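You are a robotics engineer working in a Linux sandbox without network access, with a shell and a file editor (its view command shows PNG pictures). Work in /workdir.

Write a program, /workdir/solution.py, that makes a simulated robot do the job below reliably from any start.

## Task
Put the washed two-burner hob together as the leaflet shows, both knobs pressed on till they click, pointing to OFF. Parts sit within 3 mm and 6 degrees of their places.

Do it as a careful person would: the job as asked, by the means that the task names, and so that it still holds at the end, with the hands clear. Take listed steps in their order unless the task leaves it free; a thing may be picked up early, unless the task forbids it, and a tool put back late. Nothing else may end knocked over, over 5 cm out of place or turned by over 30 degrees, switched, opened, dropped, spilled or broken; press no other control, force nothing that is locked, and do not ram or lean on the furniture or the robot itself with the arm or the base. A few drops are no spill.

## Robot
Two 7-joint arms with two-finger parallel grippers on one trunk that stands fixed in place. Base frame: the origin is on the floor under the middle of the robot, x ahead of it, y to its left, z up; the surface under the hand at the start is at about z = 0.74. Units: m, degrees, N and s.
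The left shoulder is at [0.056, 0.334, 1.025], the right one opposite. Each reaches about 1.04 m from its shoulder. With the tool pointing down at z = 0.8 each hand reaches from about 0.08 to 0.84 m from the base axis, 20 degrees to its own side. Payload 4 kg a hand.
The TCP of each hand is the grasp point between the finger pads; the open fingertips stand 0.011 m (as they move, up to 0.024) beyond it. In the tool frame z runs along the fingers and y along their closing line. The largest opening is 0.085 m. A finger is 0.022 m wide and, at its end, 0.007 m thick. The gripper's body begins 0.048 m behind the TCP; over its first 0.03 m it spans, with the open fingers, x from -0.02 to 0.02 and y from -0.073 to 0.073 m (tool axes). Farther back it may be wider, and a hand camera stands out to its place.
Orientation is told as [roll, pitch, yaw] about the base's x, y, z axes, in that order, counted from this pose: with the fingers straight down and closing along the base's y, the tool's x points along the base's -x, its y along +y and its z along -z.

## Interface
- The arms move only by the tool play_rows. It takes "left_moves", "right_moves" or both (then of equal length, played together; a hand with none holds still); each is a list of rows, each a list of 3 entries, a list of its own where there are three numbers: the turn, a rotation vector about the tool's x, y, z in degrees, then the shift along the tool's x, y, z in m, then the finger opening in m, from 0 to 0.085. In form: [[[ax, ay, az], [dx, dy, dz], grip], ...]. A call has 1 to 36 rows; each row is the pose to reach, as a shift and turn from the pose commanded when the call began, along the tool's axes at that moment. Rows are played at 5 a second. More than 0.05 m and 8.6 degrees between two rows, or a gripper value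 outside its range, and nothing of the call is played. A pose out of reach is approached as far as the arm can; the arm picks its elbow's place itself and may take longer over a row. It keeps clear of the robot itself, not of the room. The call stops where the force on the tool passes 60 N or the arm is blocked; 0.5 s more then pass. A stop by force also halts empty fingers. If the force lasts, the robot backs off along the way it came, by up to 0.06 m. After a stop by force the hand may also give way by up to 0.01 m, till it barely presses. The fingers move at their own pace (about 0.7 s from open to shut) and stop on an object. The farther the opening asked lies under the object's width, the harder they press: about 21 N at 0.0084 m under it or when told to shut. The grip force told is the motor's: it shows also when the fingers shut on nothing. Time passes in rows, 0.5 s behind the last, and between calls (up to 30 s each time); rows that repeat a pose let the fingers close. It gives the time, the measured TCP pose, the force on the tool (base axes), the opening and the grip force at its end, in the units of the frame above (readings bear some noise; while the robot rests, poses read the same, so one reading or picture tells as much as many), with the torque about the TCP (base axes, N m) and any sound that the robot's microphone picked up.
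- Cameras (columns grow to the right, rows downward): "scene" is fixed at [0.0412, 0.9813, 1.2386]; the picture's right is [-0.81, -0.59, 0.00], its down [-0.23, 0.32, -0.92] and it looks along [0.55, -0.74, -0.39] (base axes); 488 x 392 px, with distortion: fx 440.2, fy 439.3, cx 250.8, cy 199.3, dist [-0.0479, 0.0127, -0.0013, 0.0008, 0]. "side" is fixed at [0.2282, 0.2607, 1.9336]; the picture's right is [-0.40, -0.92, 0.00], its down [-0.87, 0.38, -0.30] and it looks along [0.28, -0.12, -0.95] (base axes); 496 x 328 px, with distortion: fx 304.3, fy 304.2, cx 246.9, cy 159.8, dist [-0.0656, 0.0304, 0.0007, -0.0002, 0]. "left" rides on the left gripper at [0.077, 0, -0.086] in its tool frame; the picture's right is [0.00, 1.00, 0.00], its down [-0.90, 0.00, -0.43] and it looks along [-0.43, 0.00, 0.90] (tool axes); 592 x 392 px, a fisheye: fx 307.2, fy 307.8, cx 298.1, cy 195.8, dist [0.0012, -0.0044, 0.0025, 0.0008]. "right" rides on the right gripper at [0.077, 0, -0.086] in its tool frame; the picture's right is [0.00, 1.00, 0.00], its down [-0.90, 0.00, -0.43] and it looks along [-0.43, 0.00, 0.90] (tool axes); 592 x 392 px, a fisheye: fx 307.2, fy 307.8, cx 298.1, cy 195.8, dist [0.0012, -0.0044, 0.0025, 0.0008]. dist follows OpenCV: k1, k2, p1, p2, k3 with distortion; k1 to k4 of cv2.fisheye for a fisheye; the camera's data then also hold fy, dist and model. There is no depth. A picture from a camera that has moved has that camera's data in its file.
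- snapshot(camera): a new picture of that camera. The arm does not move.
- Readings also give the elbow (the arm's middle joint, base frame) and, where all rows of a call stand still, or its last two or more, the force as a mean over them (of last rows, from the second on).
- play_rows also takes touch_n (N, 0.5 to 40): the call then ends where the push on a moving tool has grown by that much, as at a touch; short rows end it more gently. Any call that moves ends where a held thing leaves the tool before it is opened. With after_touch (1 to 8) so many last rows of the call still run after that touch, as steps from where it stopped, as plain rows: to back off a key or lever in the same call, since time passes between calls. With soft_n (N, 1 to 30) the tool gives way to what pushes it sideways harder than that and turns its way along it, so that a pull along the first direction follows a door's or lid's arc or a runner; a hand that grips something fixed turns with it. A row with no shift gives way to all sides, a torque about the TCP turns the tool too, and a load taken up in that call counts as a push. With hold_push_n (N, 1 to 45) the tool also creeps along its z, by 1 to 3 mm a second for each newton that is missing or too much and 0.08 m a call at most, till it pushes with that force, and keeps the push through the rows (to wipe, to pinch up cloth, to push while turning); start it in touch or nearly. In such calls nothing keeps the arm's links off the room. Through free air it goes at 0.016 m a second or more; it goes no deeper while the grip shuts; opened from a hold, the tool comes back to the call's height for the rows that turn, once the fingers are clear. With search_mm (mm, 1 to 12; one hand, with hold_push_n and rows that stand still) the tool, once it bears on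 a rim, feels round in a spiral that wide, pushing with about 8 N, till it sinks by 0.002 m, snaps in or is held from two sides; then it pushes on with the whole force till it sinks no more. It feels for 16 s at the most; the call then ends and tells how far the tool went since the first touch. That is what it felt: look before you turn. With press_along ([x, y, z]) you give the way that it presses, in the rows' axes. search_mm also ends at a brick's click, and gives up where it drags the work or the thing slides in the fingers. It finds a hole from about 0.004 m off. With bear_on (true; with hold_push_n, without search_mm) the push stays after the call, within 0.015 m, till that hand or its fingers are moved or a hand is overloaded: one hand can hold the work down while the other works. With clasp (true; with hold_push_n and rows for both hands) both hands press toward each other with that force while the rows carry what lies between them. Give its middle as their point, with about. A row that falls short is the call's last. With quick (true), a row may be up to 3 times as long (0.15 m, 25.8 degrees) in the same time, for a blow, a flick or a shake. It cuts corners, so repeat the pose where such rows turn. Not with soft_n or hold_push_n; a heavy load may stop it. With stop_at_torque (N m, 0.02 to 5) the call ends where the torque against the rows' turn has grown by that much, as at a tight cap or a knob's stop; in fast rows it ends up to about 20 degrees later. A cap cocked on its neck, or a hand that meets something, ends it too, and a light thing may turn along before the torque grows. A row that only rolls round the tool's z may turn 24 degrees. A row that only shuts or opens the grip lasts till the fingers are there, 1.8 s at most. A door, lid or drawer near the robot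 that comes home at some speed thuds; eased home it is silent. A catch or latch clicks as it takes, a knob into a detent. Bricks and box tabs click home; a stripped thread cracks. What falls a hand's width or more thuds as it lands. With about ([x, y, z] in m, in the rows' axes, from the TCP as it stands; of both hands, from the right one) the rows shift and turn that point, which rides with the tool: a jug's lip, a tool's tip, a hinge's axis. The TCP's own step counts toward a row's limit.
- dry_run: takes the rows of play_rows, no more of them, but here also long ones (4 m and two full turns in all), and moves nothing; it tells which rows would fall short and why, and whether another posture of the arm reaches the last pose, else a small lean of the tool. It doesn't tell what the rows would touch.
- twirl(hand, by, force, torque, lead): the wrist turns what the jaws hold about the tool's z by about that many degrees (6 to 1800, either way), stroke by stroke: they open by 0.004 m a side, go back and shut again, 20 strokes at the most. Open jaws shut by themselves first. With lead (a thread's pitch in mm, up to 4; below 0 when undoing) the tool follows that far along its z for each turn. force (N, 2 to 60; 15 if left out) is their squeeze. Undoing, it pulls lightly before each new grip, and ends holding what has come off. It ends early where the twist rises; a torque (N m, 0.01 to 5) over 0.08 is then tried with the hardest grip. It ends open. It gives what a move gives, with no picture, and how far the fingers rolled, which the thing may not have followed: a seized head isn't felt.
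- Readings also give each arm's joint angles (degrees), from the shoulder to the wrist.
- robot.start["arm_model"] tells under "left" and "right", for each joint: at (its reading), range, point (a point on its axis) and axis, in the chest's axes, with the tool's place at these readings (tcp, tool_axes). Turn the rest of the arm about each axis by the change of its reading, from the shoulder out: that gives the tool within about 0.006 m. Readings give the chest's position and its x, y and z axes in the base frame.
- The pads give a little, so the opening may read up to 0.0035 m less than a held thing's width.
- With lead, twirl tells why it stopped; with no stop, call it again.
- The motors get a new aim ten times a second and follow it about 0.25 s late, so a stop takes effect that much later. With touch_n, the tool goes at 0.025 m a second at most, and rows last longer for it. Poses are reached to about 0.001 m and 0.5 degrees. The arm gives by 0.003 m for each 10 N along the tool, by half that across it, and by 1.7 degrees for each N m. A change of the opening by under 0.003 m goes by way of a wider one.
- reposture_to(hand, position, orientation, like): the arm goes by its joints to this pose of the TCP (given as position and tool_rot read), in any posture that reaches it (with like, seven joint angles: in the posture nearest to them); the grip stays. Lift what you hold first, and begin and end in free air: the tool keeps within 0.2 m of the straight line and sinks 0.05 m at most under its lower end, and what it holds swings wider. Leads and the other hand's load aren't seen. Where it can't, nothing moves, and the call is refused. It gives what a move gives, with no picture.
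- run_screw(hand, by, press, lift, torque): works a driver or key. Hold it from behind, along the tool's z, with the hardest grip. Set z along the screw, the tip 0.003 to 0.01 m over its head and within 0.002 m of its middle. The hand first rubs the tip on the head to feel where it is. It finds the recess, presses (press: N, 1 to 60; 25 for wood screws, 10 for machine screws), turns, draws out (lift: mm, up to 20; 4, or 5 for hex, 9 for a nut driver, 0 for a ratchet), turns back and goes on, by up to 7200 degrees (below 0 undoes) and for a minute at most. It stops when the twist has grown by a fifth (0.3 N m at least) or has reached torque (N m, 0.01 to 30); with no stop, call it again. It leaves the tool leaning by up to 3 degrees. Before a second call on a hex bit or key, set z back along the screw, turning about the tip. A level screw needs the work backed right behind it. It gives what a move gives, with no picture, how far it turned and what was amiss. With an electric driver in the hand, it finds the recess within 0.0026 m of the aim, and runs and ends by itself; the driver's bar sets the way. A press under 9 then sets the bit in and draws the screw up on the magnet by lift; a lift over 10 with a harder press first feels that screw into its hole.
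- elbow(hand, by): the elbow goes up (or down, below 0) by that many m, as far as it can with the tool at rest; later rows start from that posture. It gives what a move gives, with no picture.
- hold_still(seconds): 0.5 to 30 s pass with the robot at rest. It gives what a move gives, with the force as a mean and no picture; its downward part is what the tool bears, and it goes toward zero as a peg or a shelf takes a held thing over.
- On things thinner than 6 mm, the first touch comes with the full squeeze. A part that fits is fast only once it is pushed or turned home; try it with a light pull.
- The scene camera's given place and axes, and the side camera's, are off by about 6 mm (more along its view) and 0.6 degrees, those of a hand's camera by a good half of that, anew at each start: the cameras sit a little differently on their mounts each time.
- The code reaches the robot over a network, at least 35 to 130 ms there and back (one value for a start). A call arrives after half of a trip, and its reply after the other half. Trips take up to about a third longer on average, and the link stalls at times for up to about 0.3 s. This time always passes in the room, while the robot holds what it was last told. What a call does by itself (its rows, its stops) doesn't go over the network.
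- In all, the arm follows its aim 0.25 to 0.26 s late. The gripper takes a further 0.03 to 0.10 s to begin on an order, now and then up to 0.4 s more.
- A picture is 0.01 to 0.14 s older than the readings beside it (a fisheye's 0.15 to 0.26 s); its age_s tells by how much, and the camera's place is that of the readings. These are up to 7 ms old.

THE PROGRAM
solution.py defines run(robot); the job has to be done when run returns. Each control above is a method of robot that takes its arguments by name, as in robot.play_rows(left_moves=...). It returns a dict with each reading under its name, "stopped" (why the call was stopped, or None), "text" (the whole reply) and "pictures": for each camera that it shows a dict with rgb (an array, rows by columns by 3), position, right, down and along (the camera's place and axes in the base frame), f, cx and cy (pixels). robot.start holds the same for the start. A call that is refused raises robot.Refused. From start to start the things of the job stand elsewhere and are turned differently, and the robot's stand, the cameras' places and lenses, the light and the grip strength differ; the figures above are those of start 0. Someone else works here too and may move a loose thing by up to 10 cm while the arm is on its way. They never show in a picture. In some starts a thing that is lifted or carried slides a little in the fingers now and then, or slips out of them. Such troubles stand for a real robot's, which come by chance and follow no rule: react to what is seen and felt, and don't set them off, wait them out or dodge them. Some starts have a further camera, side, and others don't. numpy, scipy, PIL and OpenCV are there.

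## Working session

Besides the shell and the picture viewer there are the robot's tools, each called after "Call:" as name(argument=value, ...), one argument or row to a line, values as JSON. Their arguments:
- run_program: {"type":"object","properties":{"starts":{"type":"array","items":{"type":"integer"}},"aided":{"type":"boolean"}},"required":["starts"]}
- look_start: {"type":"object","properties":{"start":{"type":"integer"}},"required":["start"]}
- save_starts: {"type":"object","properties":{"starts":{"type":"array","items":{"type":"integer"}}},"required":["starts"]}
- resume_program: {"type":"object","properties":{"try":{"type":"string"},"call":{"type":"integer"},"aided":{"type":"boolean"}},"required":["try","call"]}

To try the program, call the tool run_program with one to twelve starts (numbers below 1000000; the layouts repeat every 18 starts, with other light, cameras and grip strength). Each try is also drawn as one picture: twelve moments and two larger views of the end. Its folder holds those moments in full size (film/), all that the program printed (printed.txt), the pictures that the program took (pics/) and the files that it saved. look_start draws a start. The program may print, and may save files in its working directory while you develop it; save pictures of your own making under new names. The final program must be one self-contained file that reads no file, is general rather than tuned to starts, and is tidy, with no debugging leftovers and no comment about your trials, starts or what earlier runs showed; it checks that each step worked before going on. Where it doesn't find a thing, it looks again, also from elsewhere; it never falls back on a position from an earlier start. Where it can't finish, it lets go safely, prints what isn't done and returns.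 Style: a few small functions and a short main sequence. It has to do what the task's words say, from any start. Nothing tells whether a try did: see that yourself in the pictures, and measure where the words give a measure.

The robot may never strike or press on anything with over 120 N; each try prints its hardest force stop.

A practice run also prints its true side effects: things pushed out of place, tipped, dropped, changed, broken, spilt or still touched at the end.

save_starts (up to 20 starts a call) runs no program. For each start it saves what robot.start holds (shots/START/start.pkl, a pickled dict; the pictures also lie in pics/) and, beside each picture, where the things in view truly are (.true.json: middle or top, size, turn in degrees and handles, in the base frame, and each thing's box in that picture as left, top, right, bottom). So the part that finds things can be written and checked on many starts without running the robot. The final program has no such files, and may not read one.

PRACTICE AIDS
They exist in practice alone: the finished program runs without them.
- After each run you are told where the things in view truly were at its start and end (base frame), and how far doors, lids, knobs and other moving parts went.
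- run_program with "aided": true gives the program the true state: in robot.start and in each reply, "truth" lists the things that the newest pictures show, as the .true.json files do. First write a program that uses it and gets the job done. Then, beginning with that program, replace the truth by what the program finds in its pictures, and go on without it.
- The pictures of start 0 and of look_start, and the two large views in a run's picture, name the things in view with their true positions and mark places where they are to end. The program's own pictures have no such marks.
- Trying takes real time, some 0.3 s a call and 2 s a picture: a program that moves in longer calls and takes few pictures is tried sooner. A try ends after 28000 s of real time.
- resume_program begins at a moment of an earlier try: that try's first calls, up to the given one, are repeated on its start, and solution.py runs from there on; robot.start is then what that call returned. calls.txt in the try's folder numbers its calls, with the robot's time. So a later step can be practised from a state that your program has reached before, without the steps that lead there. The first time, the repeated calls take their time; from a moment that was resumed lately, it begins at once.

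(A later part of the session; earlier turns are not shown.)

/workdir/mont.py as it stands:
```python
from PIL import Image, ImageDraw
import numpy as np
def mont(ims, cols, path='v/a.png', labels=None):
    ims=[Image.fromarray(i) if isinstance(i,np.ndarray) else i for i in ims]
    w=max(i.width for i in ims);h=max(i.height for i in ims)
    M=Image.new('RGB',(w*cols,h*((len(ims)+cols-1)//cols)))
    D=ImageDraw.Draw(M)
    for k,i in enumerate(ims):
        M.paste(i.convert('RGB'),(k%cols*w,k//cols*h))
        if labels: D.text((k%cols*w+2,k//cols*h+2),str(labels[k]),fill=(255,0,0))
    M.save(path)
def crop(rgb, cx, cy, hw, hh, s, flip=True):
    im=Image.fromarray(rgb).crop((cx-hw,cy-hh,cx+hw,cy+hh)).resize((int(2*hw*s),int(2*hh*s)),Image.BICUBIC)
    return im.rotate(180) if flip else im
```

Call:
run_program(
  starts=[120,121,122,123,124,125,126,127,128,129,130,131],
)

```text
start 120: the program ran to its end; ended at 763 s after 527 calls; force stops 0; side effects: none; picture: runs/039_start120/film.png
truly, at the start (base frame, m): big burner cup middle [0.427, 0.233, 0.758], turned -92.0 degrees; spill dish middle [0.521, 0.494, 0.746], turned 21.0 degrees; big flame crown middle [0.401, -0.102, 0.748], turned -88.0 degrees; big burner disc middle [0.464, 0.329, 0.747], turned 62.0 degrees; pot rest middle [0.744, 0.399, 0.763], turned -111.0 degrees; small burner cup middle [0.386, -0.186, 0.758], turned 10.0 degrees; spill dish middle [0.547, -0.357, 0.746], turned -125.0 degrees; small flame crown middle [0.392, 0.153, 0.748], turned -170.0 degrees; small burner disc middle [0.396, -0.325, 0.747], turned 92.0 degrees; pot rest middle [0.801, -0.357, 0.763], turned 51.0 degrees; control knob middle [0.403, 0.05, 0.751], turned -89.0 degrees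; control knob middle [0.393, -0.017, 0.751], turned 53.0 degrees; two-burner hob middle [0.621, 0.023, 0.779], turned -90.0 degrees
truly, at the end (base frame, m): big burner cup middle [0.641, 0.157, 0.794], turned -92.0 degrees; spill dish middle [0.641, 0.157, 0.802], turned -10.0 degrees; big flame crown middle [0.641, 0.157, 0.815], turned -58.0 degrees; big burner disc middle [0.641, 0.157, 0.826], turned 47.0 degrees; pot rest middle [0.641, 0.156, 0.824], turned -90.0 degrees; small burner cup middle [0.641, -0.112, 0.794], turned 10.0 degrees; spill dish middle [0.641, -0.112, 0.802], turned -86.0 degrees; small flame crown middle [0.642, -0.113, 0.815], turned 160.0 degrees; small burner disc middle [0.642, -0.113, 0.826], turned 107.0 degrees; pot rest middle [0.641, -0.113, 0.824], turned 91.0 degrees; control knob middle [0.507, 0.073, 0.819], turned -91.0 degrees; control knob middle [0.507, -0.027, 0.819], turned -94.0 degrees
Trouble with the left rest: the rest is no longer where it was
Trouble with the left rest: the left arm did not get to [0.686 0.443 0.919]: stopped in row 7 (left hand): the held thing left the tool; the commanded pose is now the measured one

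start 121: the program ran to its end; ended at 731 s after 505 calls; force stops 0; side effects: none; picture: runs/039_start121/film.png
truly, at the start (base frame, m): big burner cup middle [0.42, 0.383, 0.758], turned 105.0 degrees; spill dish middle [0.496, 0.664, 0.746], turned 79.0 degrees; big flame crown middle [0.418, 0.047, 0.748], turned -85.0 degrees; big burner disc middle [0.388, 0.521, 0.747], turned -12.0 degrees; pot rest middle [0.725, 0.559, 0.763], turned 9.0 degrees; small burner cup middle [0.407, -0.099, 0.758], turned -6.0 degrees; spill dish middle [0.638, -0.199, 0.746], turned -76.0 degrees; small flame crown middle [0.425, 0.303, 0.748], turned 3.0 degrees; small burner disc middle [0.445, -0.213, 0.747], turned -156.0 degrees; pot rest middle [0.854, -0.241, 0.763], turned 150.0 degrees; control knob middle [0.415, 0.202, 0.751], turned -85.0 degrees; control knob middle [0.399, 0.119, 0.751], turned -84.0 degrees; two-burner hob middle [0.621, 0.172, 0.779], turned -90.0 degrees
truly, at the end (base frame, m): big burner cup middle [0.641, 0.308, 0.794], turned 93.0 degrees; spill dish middle [0.641, 0.308, 0.802], turned 34.0 degrees; big flame crown middle [0.64, 0.308, 0.815], turned -55.0 degrees; big burner disc middle [0.64, 0.309, 0.826], turned -42.0 degrees; pot rest middle [0.641, 0.308, 0.824], turned 0.0 degrees; small burner cup middle [0.641, 0.038, 0.794], turned 26.0 degrees; spill dish middle [0.641, 0.037, 0.802], turned -57.0 degrees; small flame crown middle [0.64, 0.038, 0.815], turned -14.0 degrees; small burner disc middle [0.64, 0.039, 0.826], turned -125.0 degrees; pot rest middle [0.641, 0.038, 0.824], turned -180.0 degrees; control knob middle [0.507, 0.222, 0.819], turned -90.0 degrees; control knob middle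 [0.507, 0.122, 0.819], turned -90.0 degrees
Trouble with the right dish: the right arm did not get to [ 0.589 -0.25   0.891]: stopped in row 5 (right hand): the held thing left the tool; the commanded pose is now the measured one

start 122: the program ran to its end; ended at 710 s after 495 calls; force stops 0; side effects: none; picture: runs/039_start122/film.png
truly, at the start (base frame, m): big burner cup middle [0.416, 0.233, 0.758], turned -78.0 degrees; spill dish middle [0.644, 0.414, 0.746], turned 169.0 degrees; big flame crown middle [0.397, -0.096, 0.748], turned -66.0 degrees; big burner disc middle [0.391, 0.403, 0.747], turned -75.0 degrees; pot rest middle [0.895, 0.413, 0.763], turned -11.0 degrees; small burner cup middle [0.54, -0.286, 0.758], turned 155.0 degrees; spill dish middle [0.553, -0.423, 0.746], turned 175.0 degrees; small flame crown middle [0.413, 0.139, 0.748], turned -100.0 degrees; small burner disc middle [0.407, -0.367, 0.747], turned 125.0 degrees; pot rest middle [0.788, -0.444, 0.763], turned 24.0 degrees; control knob middle [0.437, 0.026, 0.751], turned -91.0 degrees; control knob middle [0.363, -0.01, 0.751], turned 131.0 degrees; two-burner hob middle [0.621, 0.023, 0.779], turned -90.0 degrees
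truly, at the end (base frame, m): big burner cup middle [0.641, 0.158, 0.794], turned -78.0 degrees; spill dish middle [0.64, 0.157, 0.802], turned 131.0 degrees; big flame crown middle [0.642, 0.157, 0.815], turned -36.0 degrees; big burner disc middle [0.641, 0.157, 0.826], turned -105.0 degrees; pot rest middle [0.641, 0.157, 0.824], turned 0.0 degrees; small burner cup middle [0.642, -0.112, 0.794], turned 170.0 degrees; spill dish middle [0.641, -0.112, 0.802], turned -169.0 degrees; small flame crown middle [0.641, -0.112, 0.815], turned -130.0 degrees; small burner disc middle [0.641, -0.112, 0.826], turned 156.0 degrees; pot rest middle [0.641, -0.112, 0.824], turned 90.0 degrees; control knob middle [0.507, 0.073, 0.819], turned -90.0 degrees; control knob middle [0.507, -0.027, 0.819], turned -90.0 degrees

start 123: the program ran to its end; ended at 726 s after 486 calls; force stops 0; side effects: none; picture: runs/039_start123/film.png
truly, at the start (base frame, m): big burner cup middle [0.459, 0.194, 0.758], turned -93.0 degrees; spill dish middle [0.605, 0.364, 0.746], turned 4.0 degrees; big flame crown middle [0.453, -0.142, 0.748], turned -90.0 degrees; big burner disc middle [0.452, 0.333, 0.747], turned 3.0 degrees; pot rest middle [0.822, 0.362, 0.763], turned -92.0 degrees; small burner cup middle [0.448, -0.23, 0.758], turned -102.0 degrees; spill dish middle [0.674, -0.521, 0.746], turned -172.0 degrees; small flame crown middle [0.455, 0.096, 0.748], turned -99.0 degrees; small burner disc middle [0.512, -0.324, 0.747], turned -96.0 degrees; pot rest middle [0.93, -0.412, 0.763], turned 93.0 degrees; control knob middle [0.479, 0.023, 0.751], turned -24.0 degrees; control knob middle [0.46, -0.053, 0.751], turned -118.0 degrees; two-burner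 hob middle [0.671, -0.027, 0.779], turned -90.0 degrees
truly, at the end (base frame, m): big burner cup middle [0.691, 0.108, 0.794], turned -93.0 degrees; spill dish middle [0.691, 0.107, 0.802], turned -26.0 degrees; big flame crown middle [0.691, 0.107, 0.815], turned -60.0 degrees; big burner disc middle [0.691, 0.107, 0.826], turned -13.0 degrees; pot rest middle [0.691, 0.108, 0.824], turned -89.0 degrees; small burner cup middle [0.692, -0.162, 0.794], turned -102.0 degrees; spill dish middle [0.691, -0.162, 0.802], turned -147.0 degrees; small flame crown middle [0.691, -0.162, 0.815], turned -128.0 degrees; small burner disc middle [0.691, -0.163, 0.826], turned -80.0 degrees; pot rest middle [0.691, -0.162, 0.824], turned 90.0 degrees; control knob middle [0.557, 0.023, 0.819], turned -90.0 degrees; control knob middle [0.557, -0.077, 0.819], turned -90.0 degrees

start 124: the program ran to its end; ended at 738 s after 523 calls; force stops 0; side effects: none; picture: runs/039_start124/film.png
truly, at the start (base frame, m): big burner cup middle [0.349, 0.304, 0.758], turned -83.0 degrees; spill dish middle [0.534, 0.474, 0.746], turned -73.0 degrees; big flame crown middle [0.373, -0.007, 0.748], turned -90.0 degrees; big burner disc middle [0.338, 0.419, 0.747], turned 137.0 degrees; pot rest middle [0.784, 0.486, 0.763], turned -17.0 degrees; small burner cup middle [0.35, -0.185, 0.758], turned -71.0 degrees; spill dish middle [0.515, -0.375, 0.746], turned -139.0 degrees; small flame crown middle [0.343, 0.194, 0.748], turned 50.0 degrees; small burner disc middle [0.346, -0.265, 0.747], turned 65.0 degrees; pot rest middle [0.811, -0.322, 0.763], turned 98.0 degrees; control knob middle [0.36, 0.096, 0.751], turned 15.0 degrees; control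 knob middle [0.372, -0.115, 0.751], turned 66.0 degrees; two-burner hob middle [0.571, 0.073, 0.779], turned -90.0 degrees
truly, at the end (base frame, m): big burner cup middle [0.591, 0.207, 0.794], turned -83.0 degrees; spill dish middle [0.591, 0.207, 0.802], turned -102.0 degrees; big flame crown middle [0.591, 0.207, 0.815], turned -60.0 degrees; big burner disc middle [0.591, 0.207, 0.826], turned 108.0 degrees; pot rest middle [0.591, 0.207, 0.824], turned 0.0 degrees; small burner cup middle [0.591, -0.063, 0.794], turned -71.0 degrees; spill dish middle [0.591, -0.062, 0.802], turned -109.0 degrees; small flame crown middle [0.591, -0.063, 0.815], turned 20.0 degrees; small burner disc middle [0.591, -0.063, 0.826], turned 80.0 degrees; pot rest middle [0.592, -0.063, 0.824], turned 90.0 degrees; control knob middle [0.457, 0.123, 0.819], turned -90.0 degrees; control knob middle [0.457, 0.023, 0.819], turned -90.0 degrees

start 125: the program ran to its end; ended at 831 s after 582 calls; force stops 0; side effects: none; picture: runs/039_start125/film.png
truly, at the start (base frame, m): big burner cup middle [0.397, 0.312, 0.758], turned -95.0 degrees; spill dish middle [0.592, 0.453, 0.746], turned 22.0 degrees; big flame crown middle [0.416, -0.028, 0.748], turned -111.0 degrees; big burner disc middle [0.422, 0.41, 0.747], turned -28.0 degrees; pot rest middle [0.813, 0.479, 0.763], turned -146.0 degrees; small burner cup middle [0.391, -0.115, 0.758], turned -87.0 degrees; spill dish middle [0.519, -0.405, 0.746], turned 17.0 degrees; small flame crown middle [0.417, 0.192, 0.748], turned -156.0 degrees; small burner disc middle [0.45, -0.265, 0.747], turned -90.0 degrees; pot rest middle [0.811, -0.313, 0.763], turned 5.0 degrees; control knob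 middle [0.395, 0.11, 0.751], turned 84.0 degrees; control knob middle [0.434, 0.051, 0.751], turned -66.0 degrees; two-burner hob middle [0.621, 0.072, 0.779], turned -90.0 degrees; hob leaflet middle [0.881, 0.119, 0.873], turned -90.0 degrees
truly, at the end (base frame, m): big burner cup middle [0.641, 0.207, 0.794], turned -112.0 degrees; spill dish middle [0.641, 0.206, 0.802], turned -11.0 degrees; big flame crown middle [0.641, 0.208, 0.815], turned -81.0 degrees; big burner disc middle [0.641, 0.207, 0.826], turned -53.0 degrees; pot rest middle [0.641, 0.208, 0.824], turned -180.0 degrees; small burner cup middle [0.641, -0.062, 0.794], turned -102.0 degrees; spill dish middle [0.641, -0.063, 0.802], turned 48.0 degrees; small flame crown middle [0.641, -0.062, 0.815], turned 167.0 degrees; small burner disc middle [0.641, -0.062, 0.826], turned -75.0 degrees; pot rest middle [0.641, -0.062, 0.824], turned -1.0 degrees; control knob middle [0.507, 0.122, 0.819], turned -90.0 degrees; control knob middle [0.507, 0.022, 0.819], turned -91.0 degrees
Trouble with the right dish: the dish slipped out of the fingers
Trouble with the left big disc: the left arm did not get to [0.64  0.209 0.884]: stopped in row 8 (left hand): the held thing left the tool; the commanded pose is now the measured one

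start 126: the program ran to its end; ended at 775 s after 528 calls; force stops 0; side effects: none; picture: runs/039_start126/film.png
truly, at the start (base frame, m): big burner cup middle [0.479, 0.561, 0.758], turned 19.0 degrees; spill dish middle [0.673, 0.562, 0.746], turned 87.0 degrees; big flame crown middle [0.461, -0.004, 0.748], turned -94.0 degrees; big burner disc middle [0.459, 0.408, 0.747], turned -116.0 degrees; pot rest middle [0.893, 0.491, 0.763], turned 169.0 degrees; small burner cup middle [0.446, -0.109, 0.758], turned -61.0 degrees; spill dish middle [0.584, -0.239, 0.746], turned -91.0 degrees; small flame crown middle [0.476, 0.311, 0.748], turned 3.0 degrees; small burner disc middle [0.447, -0.22, 0.747], turned 79.0 degrees; pot rest middle [0.792, -0.311, 0.763], turned 46.0 degrees; control knob middle [0.424, 0.084, 0.751], turned -16.0 degrees; control knob middle [0.485, 0.121, 0.751], turned -79.0 degrees; two-burner hob middle [0.671, 0.122, 0.779], turned -90.0 degrees
truly, at the end (base frame, m): big burner cup middle [0.69, 0.257, 0.794], turned -11.0 degrees; spill dish middle [0.691, 0.256, 0.802], turned 64.0 degrees; big flame crown middle [0.69, 0.257, 0.815], turned -63.0 degrees; big burner disc middle [0.689, 0.257, 0.826], turned -131.0 degrees; pot rest middle [0.691, 0.258, 0.824], turned 180.0 degrees; small burner cup middle [0.691, -0.012, 0.794], turned -62.0 degrees; spill dish middle [0.692, -0.012, 0.802], turned -64.0 degrees; small flame crown middle [0.691, -0.012, 0.815], turned -27.0 degrees; small burner disc middle [0.691, -0.012, 0.826], turned 94.0 degrees; pot rest middle [0.692, -0.012, 0.824], turned 90.0 degrees; control knob middle [0.557, 0.072, 0.819], turned -91.0 degrees; control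 knob middle [0.557, 0.172, 0.819], turned -88.0 degrees
Trouble with the left dish: the dish is no longer where it was

start 127: the program ran to its end; ended at 781 s after 505 calls; force stops 0; side effects: none; picture: runs/039_start127/film.png
truly, at the start (base frame, m): big burner cup middle [0.436, 0.263, 0.758], turned 152.0 degrees; spill dish middle [0.615, 0.354, 0.746], turned -69.0 degrees; big flame crown middle [0.463, -0.13, 0.748], turned -110.0 degrees; big burner disc middle [0.464, 0.374, 0.747], turned -11.0 degrees; pot rest middle [0.835, 0.395, 0.763], turned -104.0 degrees; small burner cup middle [0.46, -0.267, 0.758], turned -69.0 degrees; spill dish middle [0.601, -0.417, 0.746], turned -94.0 degrees; small flame crown middle [0.44, 0.171, 0.748], turned -27.0 degrees; small burner disc middle [0.473, -0.345, 0.747], turned 7.0 degrees; pot rest middle [0.838, -0.486, 0.763], turned -16.0 degrees; control knob middle [0.491, 0.059, 0.751], turned 93.0 degrees; control knob middle [0.463, -0.033, 0.751], turned -140.0 degrees; two-burner hob middle [0.671, -0.027, 0.779], turned -90.0 degrees
truly, at the end (base frame, m): big burner cup middle [0.691, 0.108, 0.794], turned 136.0 degrees; spill dish middle [0.691, 0.107, 0.802], turned -79.0 degrees; big flame crown middle [0.691, 0.108, 0.815], turned -81.0 degrees; big burner disc middle [0.691, 0.108, 0.826], turned -41.0 degrees; pot rest middle [0.691, 0.108, 0.824], turned -90.0 degrees; small burner cup middle [0.691, -0.162, 0.794], turned -70.0 degrees; spill dish middle [0.691, -0.162, 0.802], turned -57.0 degrees; small flame crown middle [0.691, -0.162, 0.815], turned -71.0 degrees; small burner disc middle [0.691, -0.162, 0.826], turned 21.0 degrees; pot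 rest middle [0.691, -0.161, 0.824], turned 0.0 degrees; control knob middle [0.557, 0.023, 0.819], turned -90.0 degrees; control knob middle [0.557, -0.077, 0.819], turned -90.0 degrees

start 128: the program ran to its end; ended at 1111 s after 705 calls; force stops 0; side effects: none; picture: runs/039_start128/film.png
truly, at the start (base frame, m): big burner cup middle [0.421, 0.312, 0.758], turned -75.0 degrees; spill dish middle [0.56, 0.513, 0.746], turned 72.0 degrees; big flame crown middle [0.399, -0.05, 0.748], turned -82.0 degrees; big burner disc middle [0.382, 0.408, 0.747], turned -59.0 degrees; pot rest middle [0.783, 0.463, 0.763], turned -81.0 degrees; small burner cup middle [0.371, -0.169, 0.758], turned 13.0 degrees; spill dish middle [0.535, -0.327, 0.746], turned -90.0 degrees; small flame crown middle [0.403, 0.165, 0.748], turned -93.0 degrees; small burner disc middle [0.4, -0.267, 0.747], turned -130.0 degrees; pot rest middle [0.745, -0.352, 0.763], turned 47.0 degrees; control knob middle [0.376, 0.039, 0.751], turned 101.0 degrees; control knob middle [0.436, 0.039, 0.751], turned 30.0 degrees; two-burner hob middle [0.621, 0.072, 0.779], turned -90.0 degrees
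truly, at the end (base frame, m): big burner cup middle [0.641, 0.208, 0.794], turned -89.0 degrees; spill dish middle [0.641, 0.207, 0.802], turned 34.0 degrees; big flame crown middle [0.641, 0.208, 0.815], turned -58.0 degrees; big burner disc middle [0.641, 0.208, 0.826], turned -130.0 degrees; pot rest middle [0.642, 0.207, 0.824], turned -180.0 degrees; small burner cup middle [0.641, -0.063, 0.794], turned 13.0 degrees; spill dish middle [0.642, -0.063, 0.802], turned -64.0 degrees; small flame crown middle [0.642, -0.063, 0.815], turned -123.0 degrees; small burner disc middle [0.642, -0.063, 0.826], turned -114.0 degrees; pot rest middle [0.64, -0.063, 0.824], turned 90.0 degrees; control knob middle [0.507, 0.022, 0.819], turned -90.0 degrees; control knob middle [0.507, 0.122, 0.819], turned -91.0 degrees
Trouble with the left big crown: the left arm did not get to [ 0.398 -0.049  0.885]: stopped in row 7 (left hand): the held thing left the tool; the commanded pose is now the measured one
Trouble with the left big disc: the left arm did not get to [0.641 0.209 0.885]: stopped in row 14 (left hand): the held thing left the tool; the commanded pose is now the measured one
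Trouble with the left big disc: the left arm did not get to [0.64  0.208 0.884]: stopped in row 1 (left hand): the held thing left the tool; the commanded pose is now the measured one
Trouble with the left rest: the left arm did not get to [0.68  0.249 0.89 ]: out of reach

start 129: the program ran to its end; ended at 830 s after 512 calls; force stops 0; side effects: none; picture: runs/039_start129/film.png
truly, at the start (base frame, m): big burner cup middle [0.464, 0.269, 0.758], turned -167.0 degrees; spill dish middle [0.661, 0.514, 0.746], turned -78.0 degrees; big flame crown middle [0.472, 0.019, 0.748], turned -83.0 degrees; big burner disc middle [0.433, 0.438, 0.747], turned -103.0 degrees; pot rest middle [0.915, 0.52, 0.763], turned -164.0 degrees; small burner cup middle [0.452, -0.093, 0.758], turned 66.0 degrees; spill dish middle [0.589, -0.309, 0.746], turned -89.0 degrees; small flame crown middle [0.455, 0.524, 0.748], turned 114.0 degrees; small burner disc middle [0.454, -0.177, 0.747], turned 100.0 degrees; pot rest middle [0.805, -0.279, 0.763], turned 10.0 degrees; control knob middle [0.46, 0.096, 0.751], turned 109.0 degrees; control knob middle [0.482, 0.167, 0.751], turned -110.0 degrees; two-burner hob middle [0.671, 0.123, 0.779], turned -90.0 degrees
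truly, at the end (base frame, m): big burner cup middle [0.691, 0.258, 0.794], turned -168.0 degrees; spill dish middle [0.691, 0.257, 0.802], turned -101.0 degrees; big flame crown middle [0.692, 0.257, 0.815], turned -53.0 degrees; big burner disc middle [0.692, 0.258, 0.826], turned -133.0 degrees; pot rest middle [0.691, 0.257, 0.824], turned 180.0 degrees; small burner cup middle [0.691, -0.012, 0.794], turned 65.0 degrees; spill dish middle [0.691, -0.012, 0.802], turned -65.0 degrees; small flame crown middle [0.691, -0.012, 0.815], turned 57.0 degrees; small burner disc middle [0.691, -0.012, 0.826], turned 115.0 degrees; pot rest middle [0.69, -0.013, 0.824], turned -1.0 degrees; control knob middle [0.557, 0.073, 0.819], turned -90.0 degrees; control knob middle [0.557, 0.173, 0.819], turned -90.0 degrees

start 130: the program ran to its end; ended at 717 s after 494 calls; force stops 0; side effects: none; picture: runs/039_start130/film.png
truly, at the start (base frame, m): big burner cup middle [0.354, 0.184, 0.758], turned -162.0 degrees; spill dish middle [0.509, 0.355, 0.746], turned -98.0 degrees; big flame crown middle [0.366, -0.171, 0.748], turned -87.0 degrees; big burner disc middle [0.36, 0.369, 0.747], turned -84.0 degrees; pot rest middle [0.729, 0.41, 0.763], turned -129.0 degrees; small burner cup middle [0.343, -0.291, 0.758], turned 1.0 degrees; spill dish middle [0.501, -0.412, 0.746], turned -88.0 degrees; small flame crown middle [0.355, 0.101, 0.748], turned -102.0 degrees; small burner disc middle [0.369, -0.435, 0.747], turned 41.0 degrees; pot rest middle [0.77, -0.444, 0.763], turned 84.0 degrees; control knob middle [0.347, 0.027, 0.751], turned 50.0 degrees; control knob middle [0.377, -0.036, 0.751], turned -57.0 degrees; two-burner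 hob middle [0.571, -0.028, 0.779], turned -90.0 degrees
truly, at the end (base frame, m): big burner cup middle [0.591, 0.107, 0.794], turned -161.0 degrees; spill dish middle [0.591, 0.108, 0.802], turned -116.0 degrees; big flame crown middle [0.591, 0.108, 0.815], turned -56.0 degrees; big burner disc middle [0.592, 0.108, 0.826], turned -114.0 degrees; pot rest middle [0.59, 0.108, 0.824], turned -180.0 degrees; small burner cup middle [0.591, -0.163, 0.794], turned 16.0 degrees; spill dish middle [0.591, -0.163, 0.802], turned -64.0 degrees; small flame crown middle [0.59, -0.163, 0.815], turned -148.0 degrees; small burner disc middle [0.59, -0.163, 0.826], turned 72.0 degrees; pot rest middle [0.59, -0.163, 0.824], turned 90.0 degrees; control knob middle [0.457, 0.022, 0.819], turned -90.0 degrees; control knob middle [0.457, -0.078, 0.819], turned -90.0 degrees

start 131: the program ran to its end; ended at 702 s after 487 calls; force stops 0; side effects: none; picture: runs/039_start131/film.png
truly, at the start (base frame, m): big burner cup middle [0.406, 0.264, 0.758], turned -92.0 degrees; spill dish middle [0.57, 0.586, 0.746], turned -71.0 degrees; big flame crown middle [0.414, 0.013, 0.748], turned -99.0 degrees; big burner disc middle [0.496, 0.422, 0.747], turned -92.0 degrees; pot rest middle [0.821, 0.501, 0.763], turned -108.0 degrees; small burner cup middle [0.388, -0.127, 0.758], turned -162.0 degrees; spill dish middle [0.521, -0.234, 0.746], turned -90.0 degrees; small flame crown middle [0.38, 0.488, 0.748], turned 123.0 degrees; small burner disc middle [0.392, -0.293, 0.747], turned -67.0 degrees; pot rest middle [0.781, -0.277, 0.763], turned -30.0 degrees; control knob middle [0.42, 0.187, 0.751], turned 26.0 degrees; control knob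 middle [0.424, 0.089, 0.751], turned -173.0 degrees; two-burner hob middle [0.621, 0.123, 0.779], turned -90.0 degrees
truly, at the end (base frame, m): big burner cup middle [0.641, 0.257, 0.794], turned -92.0 degrees; spill dish middle [0.641, 0.258, 0.802], turned -108.0 degrees; big flame crown middle [0.641, 0.258, 0.815], turned -70.0 degrees; big burner disc middle [0.641, 0.258, 0.826], turned -108.0 degrees; pot rest middle [0.641, 0.259, 0.824], turned -90.0 degrees; small burner cup middle [0.641, -0.012, 0.794], turned -162.0 degrees; spill dish middle [0.641, -0.012, 0.802], turned -64.0 degrees; small flame crown middle [0.642, -0.013, 0.815], turned 64.0 degrees; small burner disc middle [0.642, -0.013, 0.826], turned -52.0 degrees; pot rest middle [0.64, -0.013, 0.824], turned 0.0 degrees; control knob middle [0.507, 0.173, 0.819], turned -91.0 degrees; control knob middle [0.507, 0.073, 0.819], turned -91.0 degrees
```

```bash
cd /workdir; cmp solution.py runs/039_start131/solution.py && echo same; grep -nE "DEBUG|pickle|open\(|truth|start [0-9]|note\(" solution.py; wc -l solution.py; for d in runs/039_*; do echo "$d: $(grep -cE 'left the tool|slipped' $d/printed.txt) slips, $(grep -c 'no longer' $d/printed.txt) moved, $(grep -cE 'Stopped|Not done' $d/printed.txt) unfinished"; done
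```

```text
same
1237 solution.py
runs/039_start120: 1 slips, 1 moved, 0 unfinished
runs/039_start121: 1 slips, 0 moved, 0 unfinished
runs/039_start122: 0 slips, 0 moved, 0 unfinished
runs/039_start123: 0 slips, 0 moved, 0 unfinished
runs/039_start124: 0 slips, 0 moved, 0 unfinished
runs/039_start125: 2 slips, 0 moved, 0 unfinished
runs/039_start126: 0 slips, 1 moved, 0 unfinished
runs/039_start127: 0 slips, 0 moved, 0 unfinished
runs/039_start128: 3 slips, 0 moved, 0 unfinished
runs/039_start129: 0 slips, 0 moved, 0 unfinished
runs/039_start130: 0 slips, 0 moved, 0 unfinished
runs/039_start131: 0 slips, 0 moved, 0 unfinished
```

View /workdir/runs/039_start128/film.png

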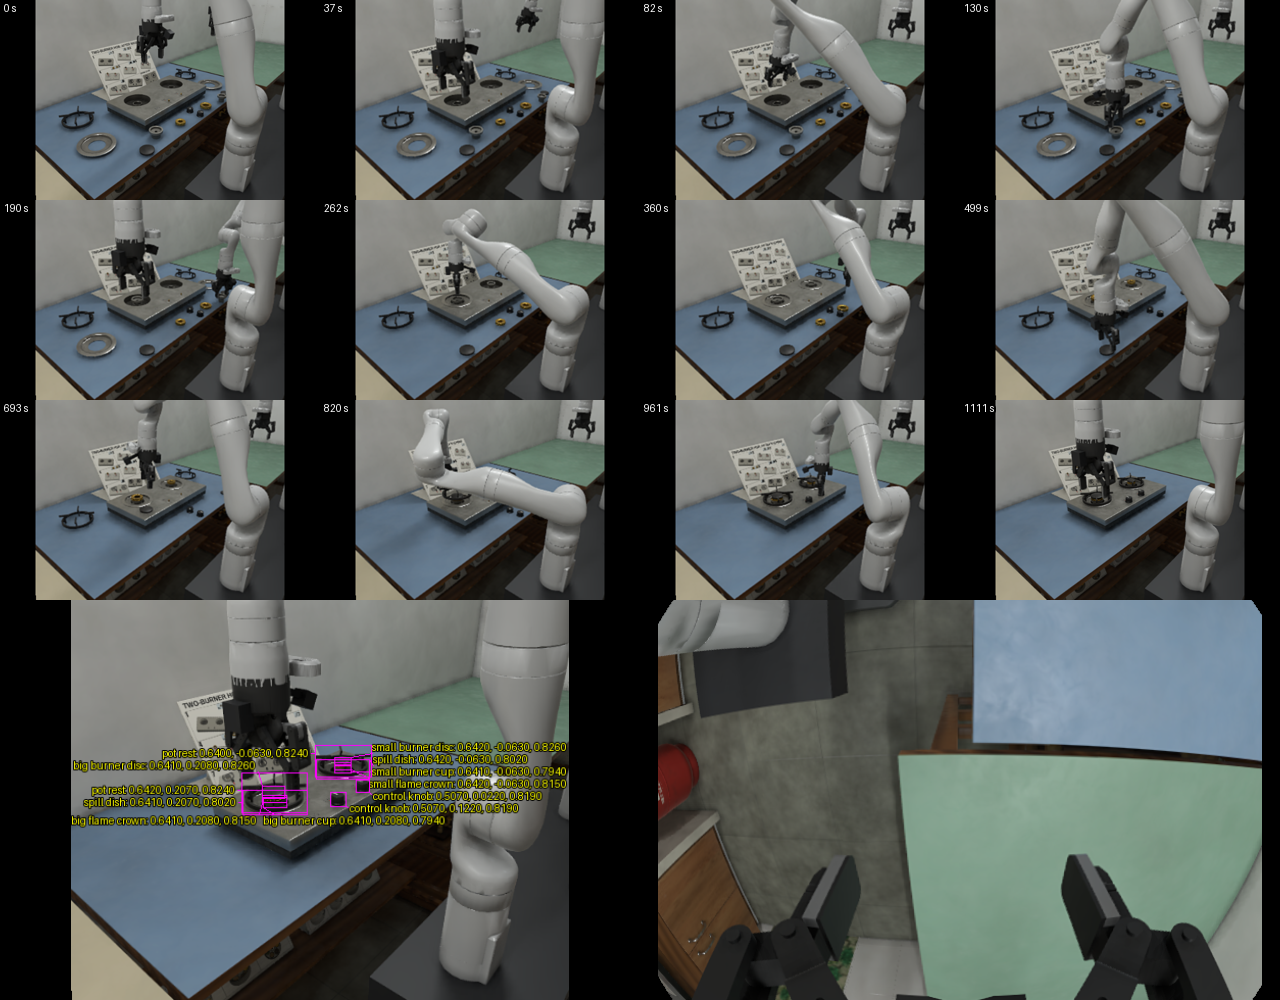

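View /workdir/runs/039_start120/film.png

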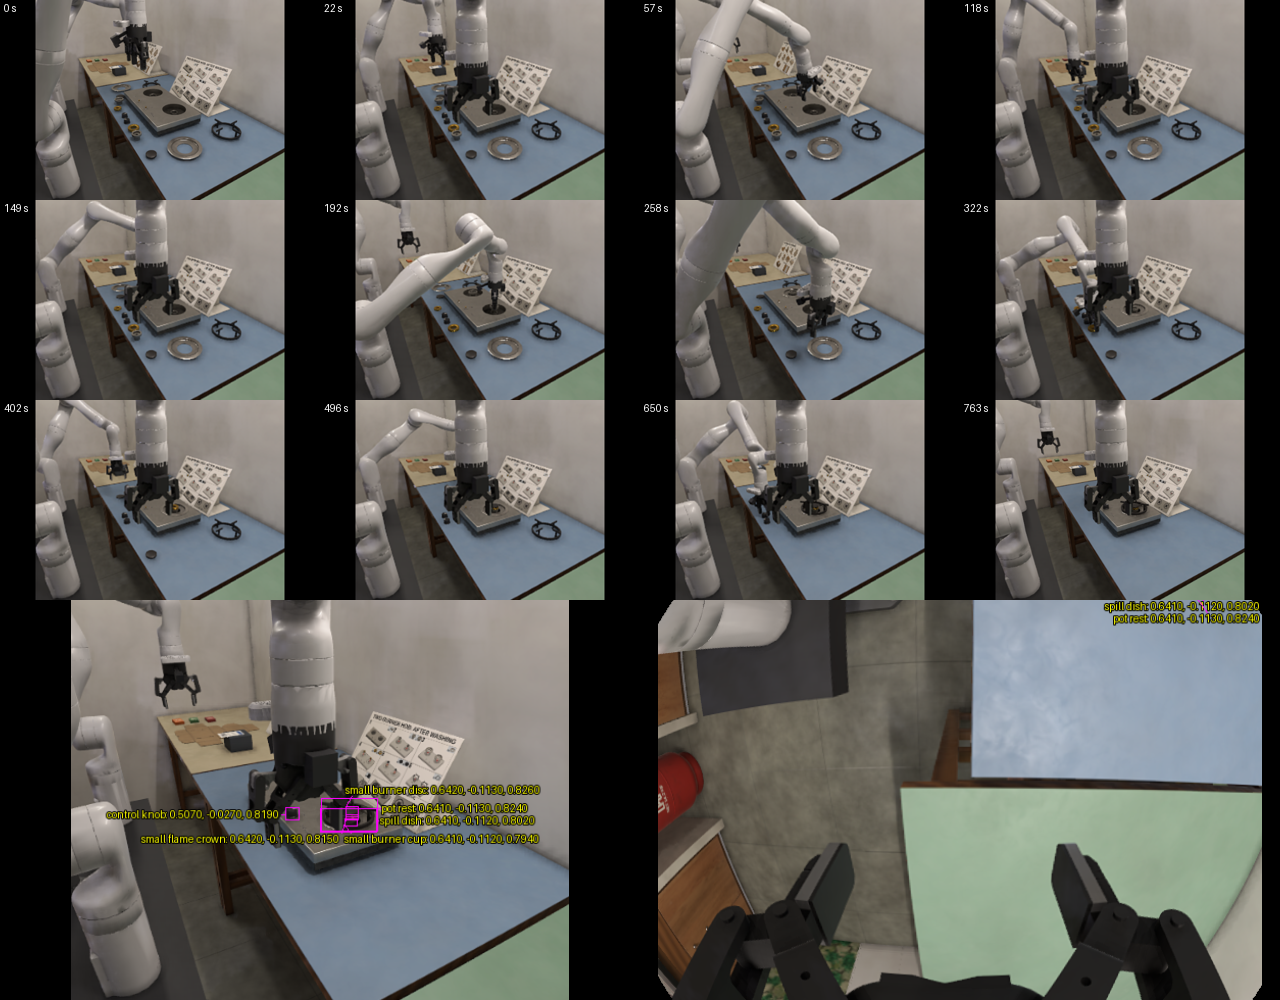

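```bash
cd /workdir; ls runs/039_start120/pics | grep png | tail -26 | tr '\n' ' '; python3 - <<'E'
from PIL import Image
import glob
from mont import mont
fs=sorted(glob.glob('runs/039_start120/pics/*.png'))
fs=[f for f in fs if 'left' in f or 'right' in f][-18:-6]
mont([Image.open(f).convert('RGB') for f in fs],3,'v/k120.png',[f.split('/')[-1] for f in fs])
E
```

```text
408_left.png 417_left.png 420_left.png 431_left.png 439_right.png 445_right.png 453_right.png 456_right.png 470_right.png 476_left.png 482_left.png 490_left.png 493_left.png 503_left.png 509_right.png 515_right.png 524_right.png 527_right.png 539_right.png 544_right.png 548_right.png 552_right.png 556_right.png 562_left.png 566_left.png 570_left.png 
```

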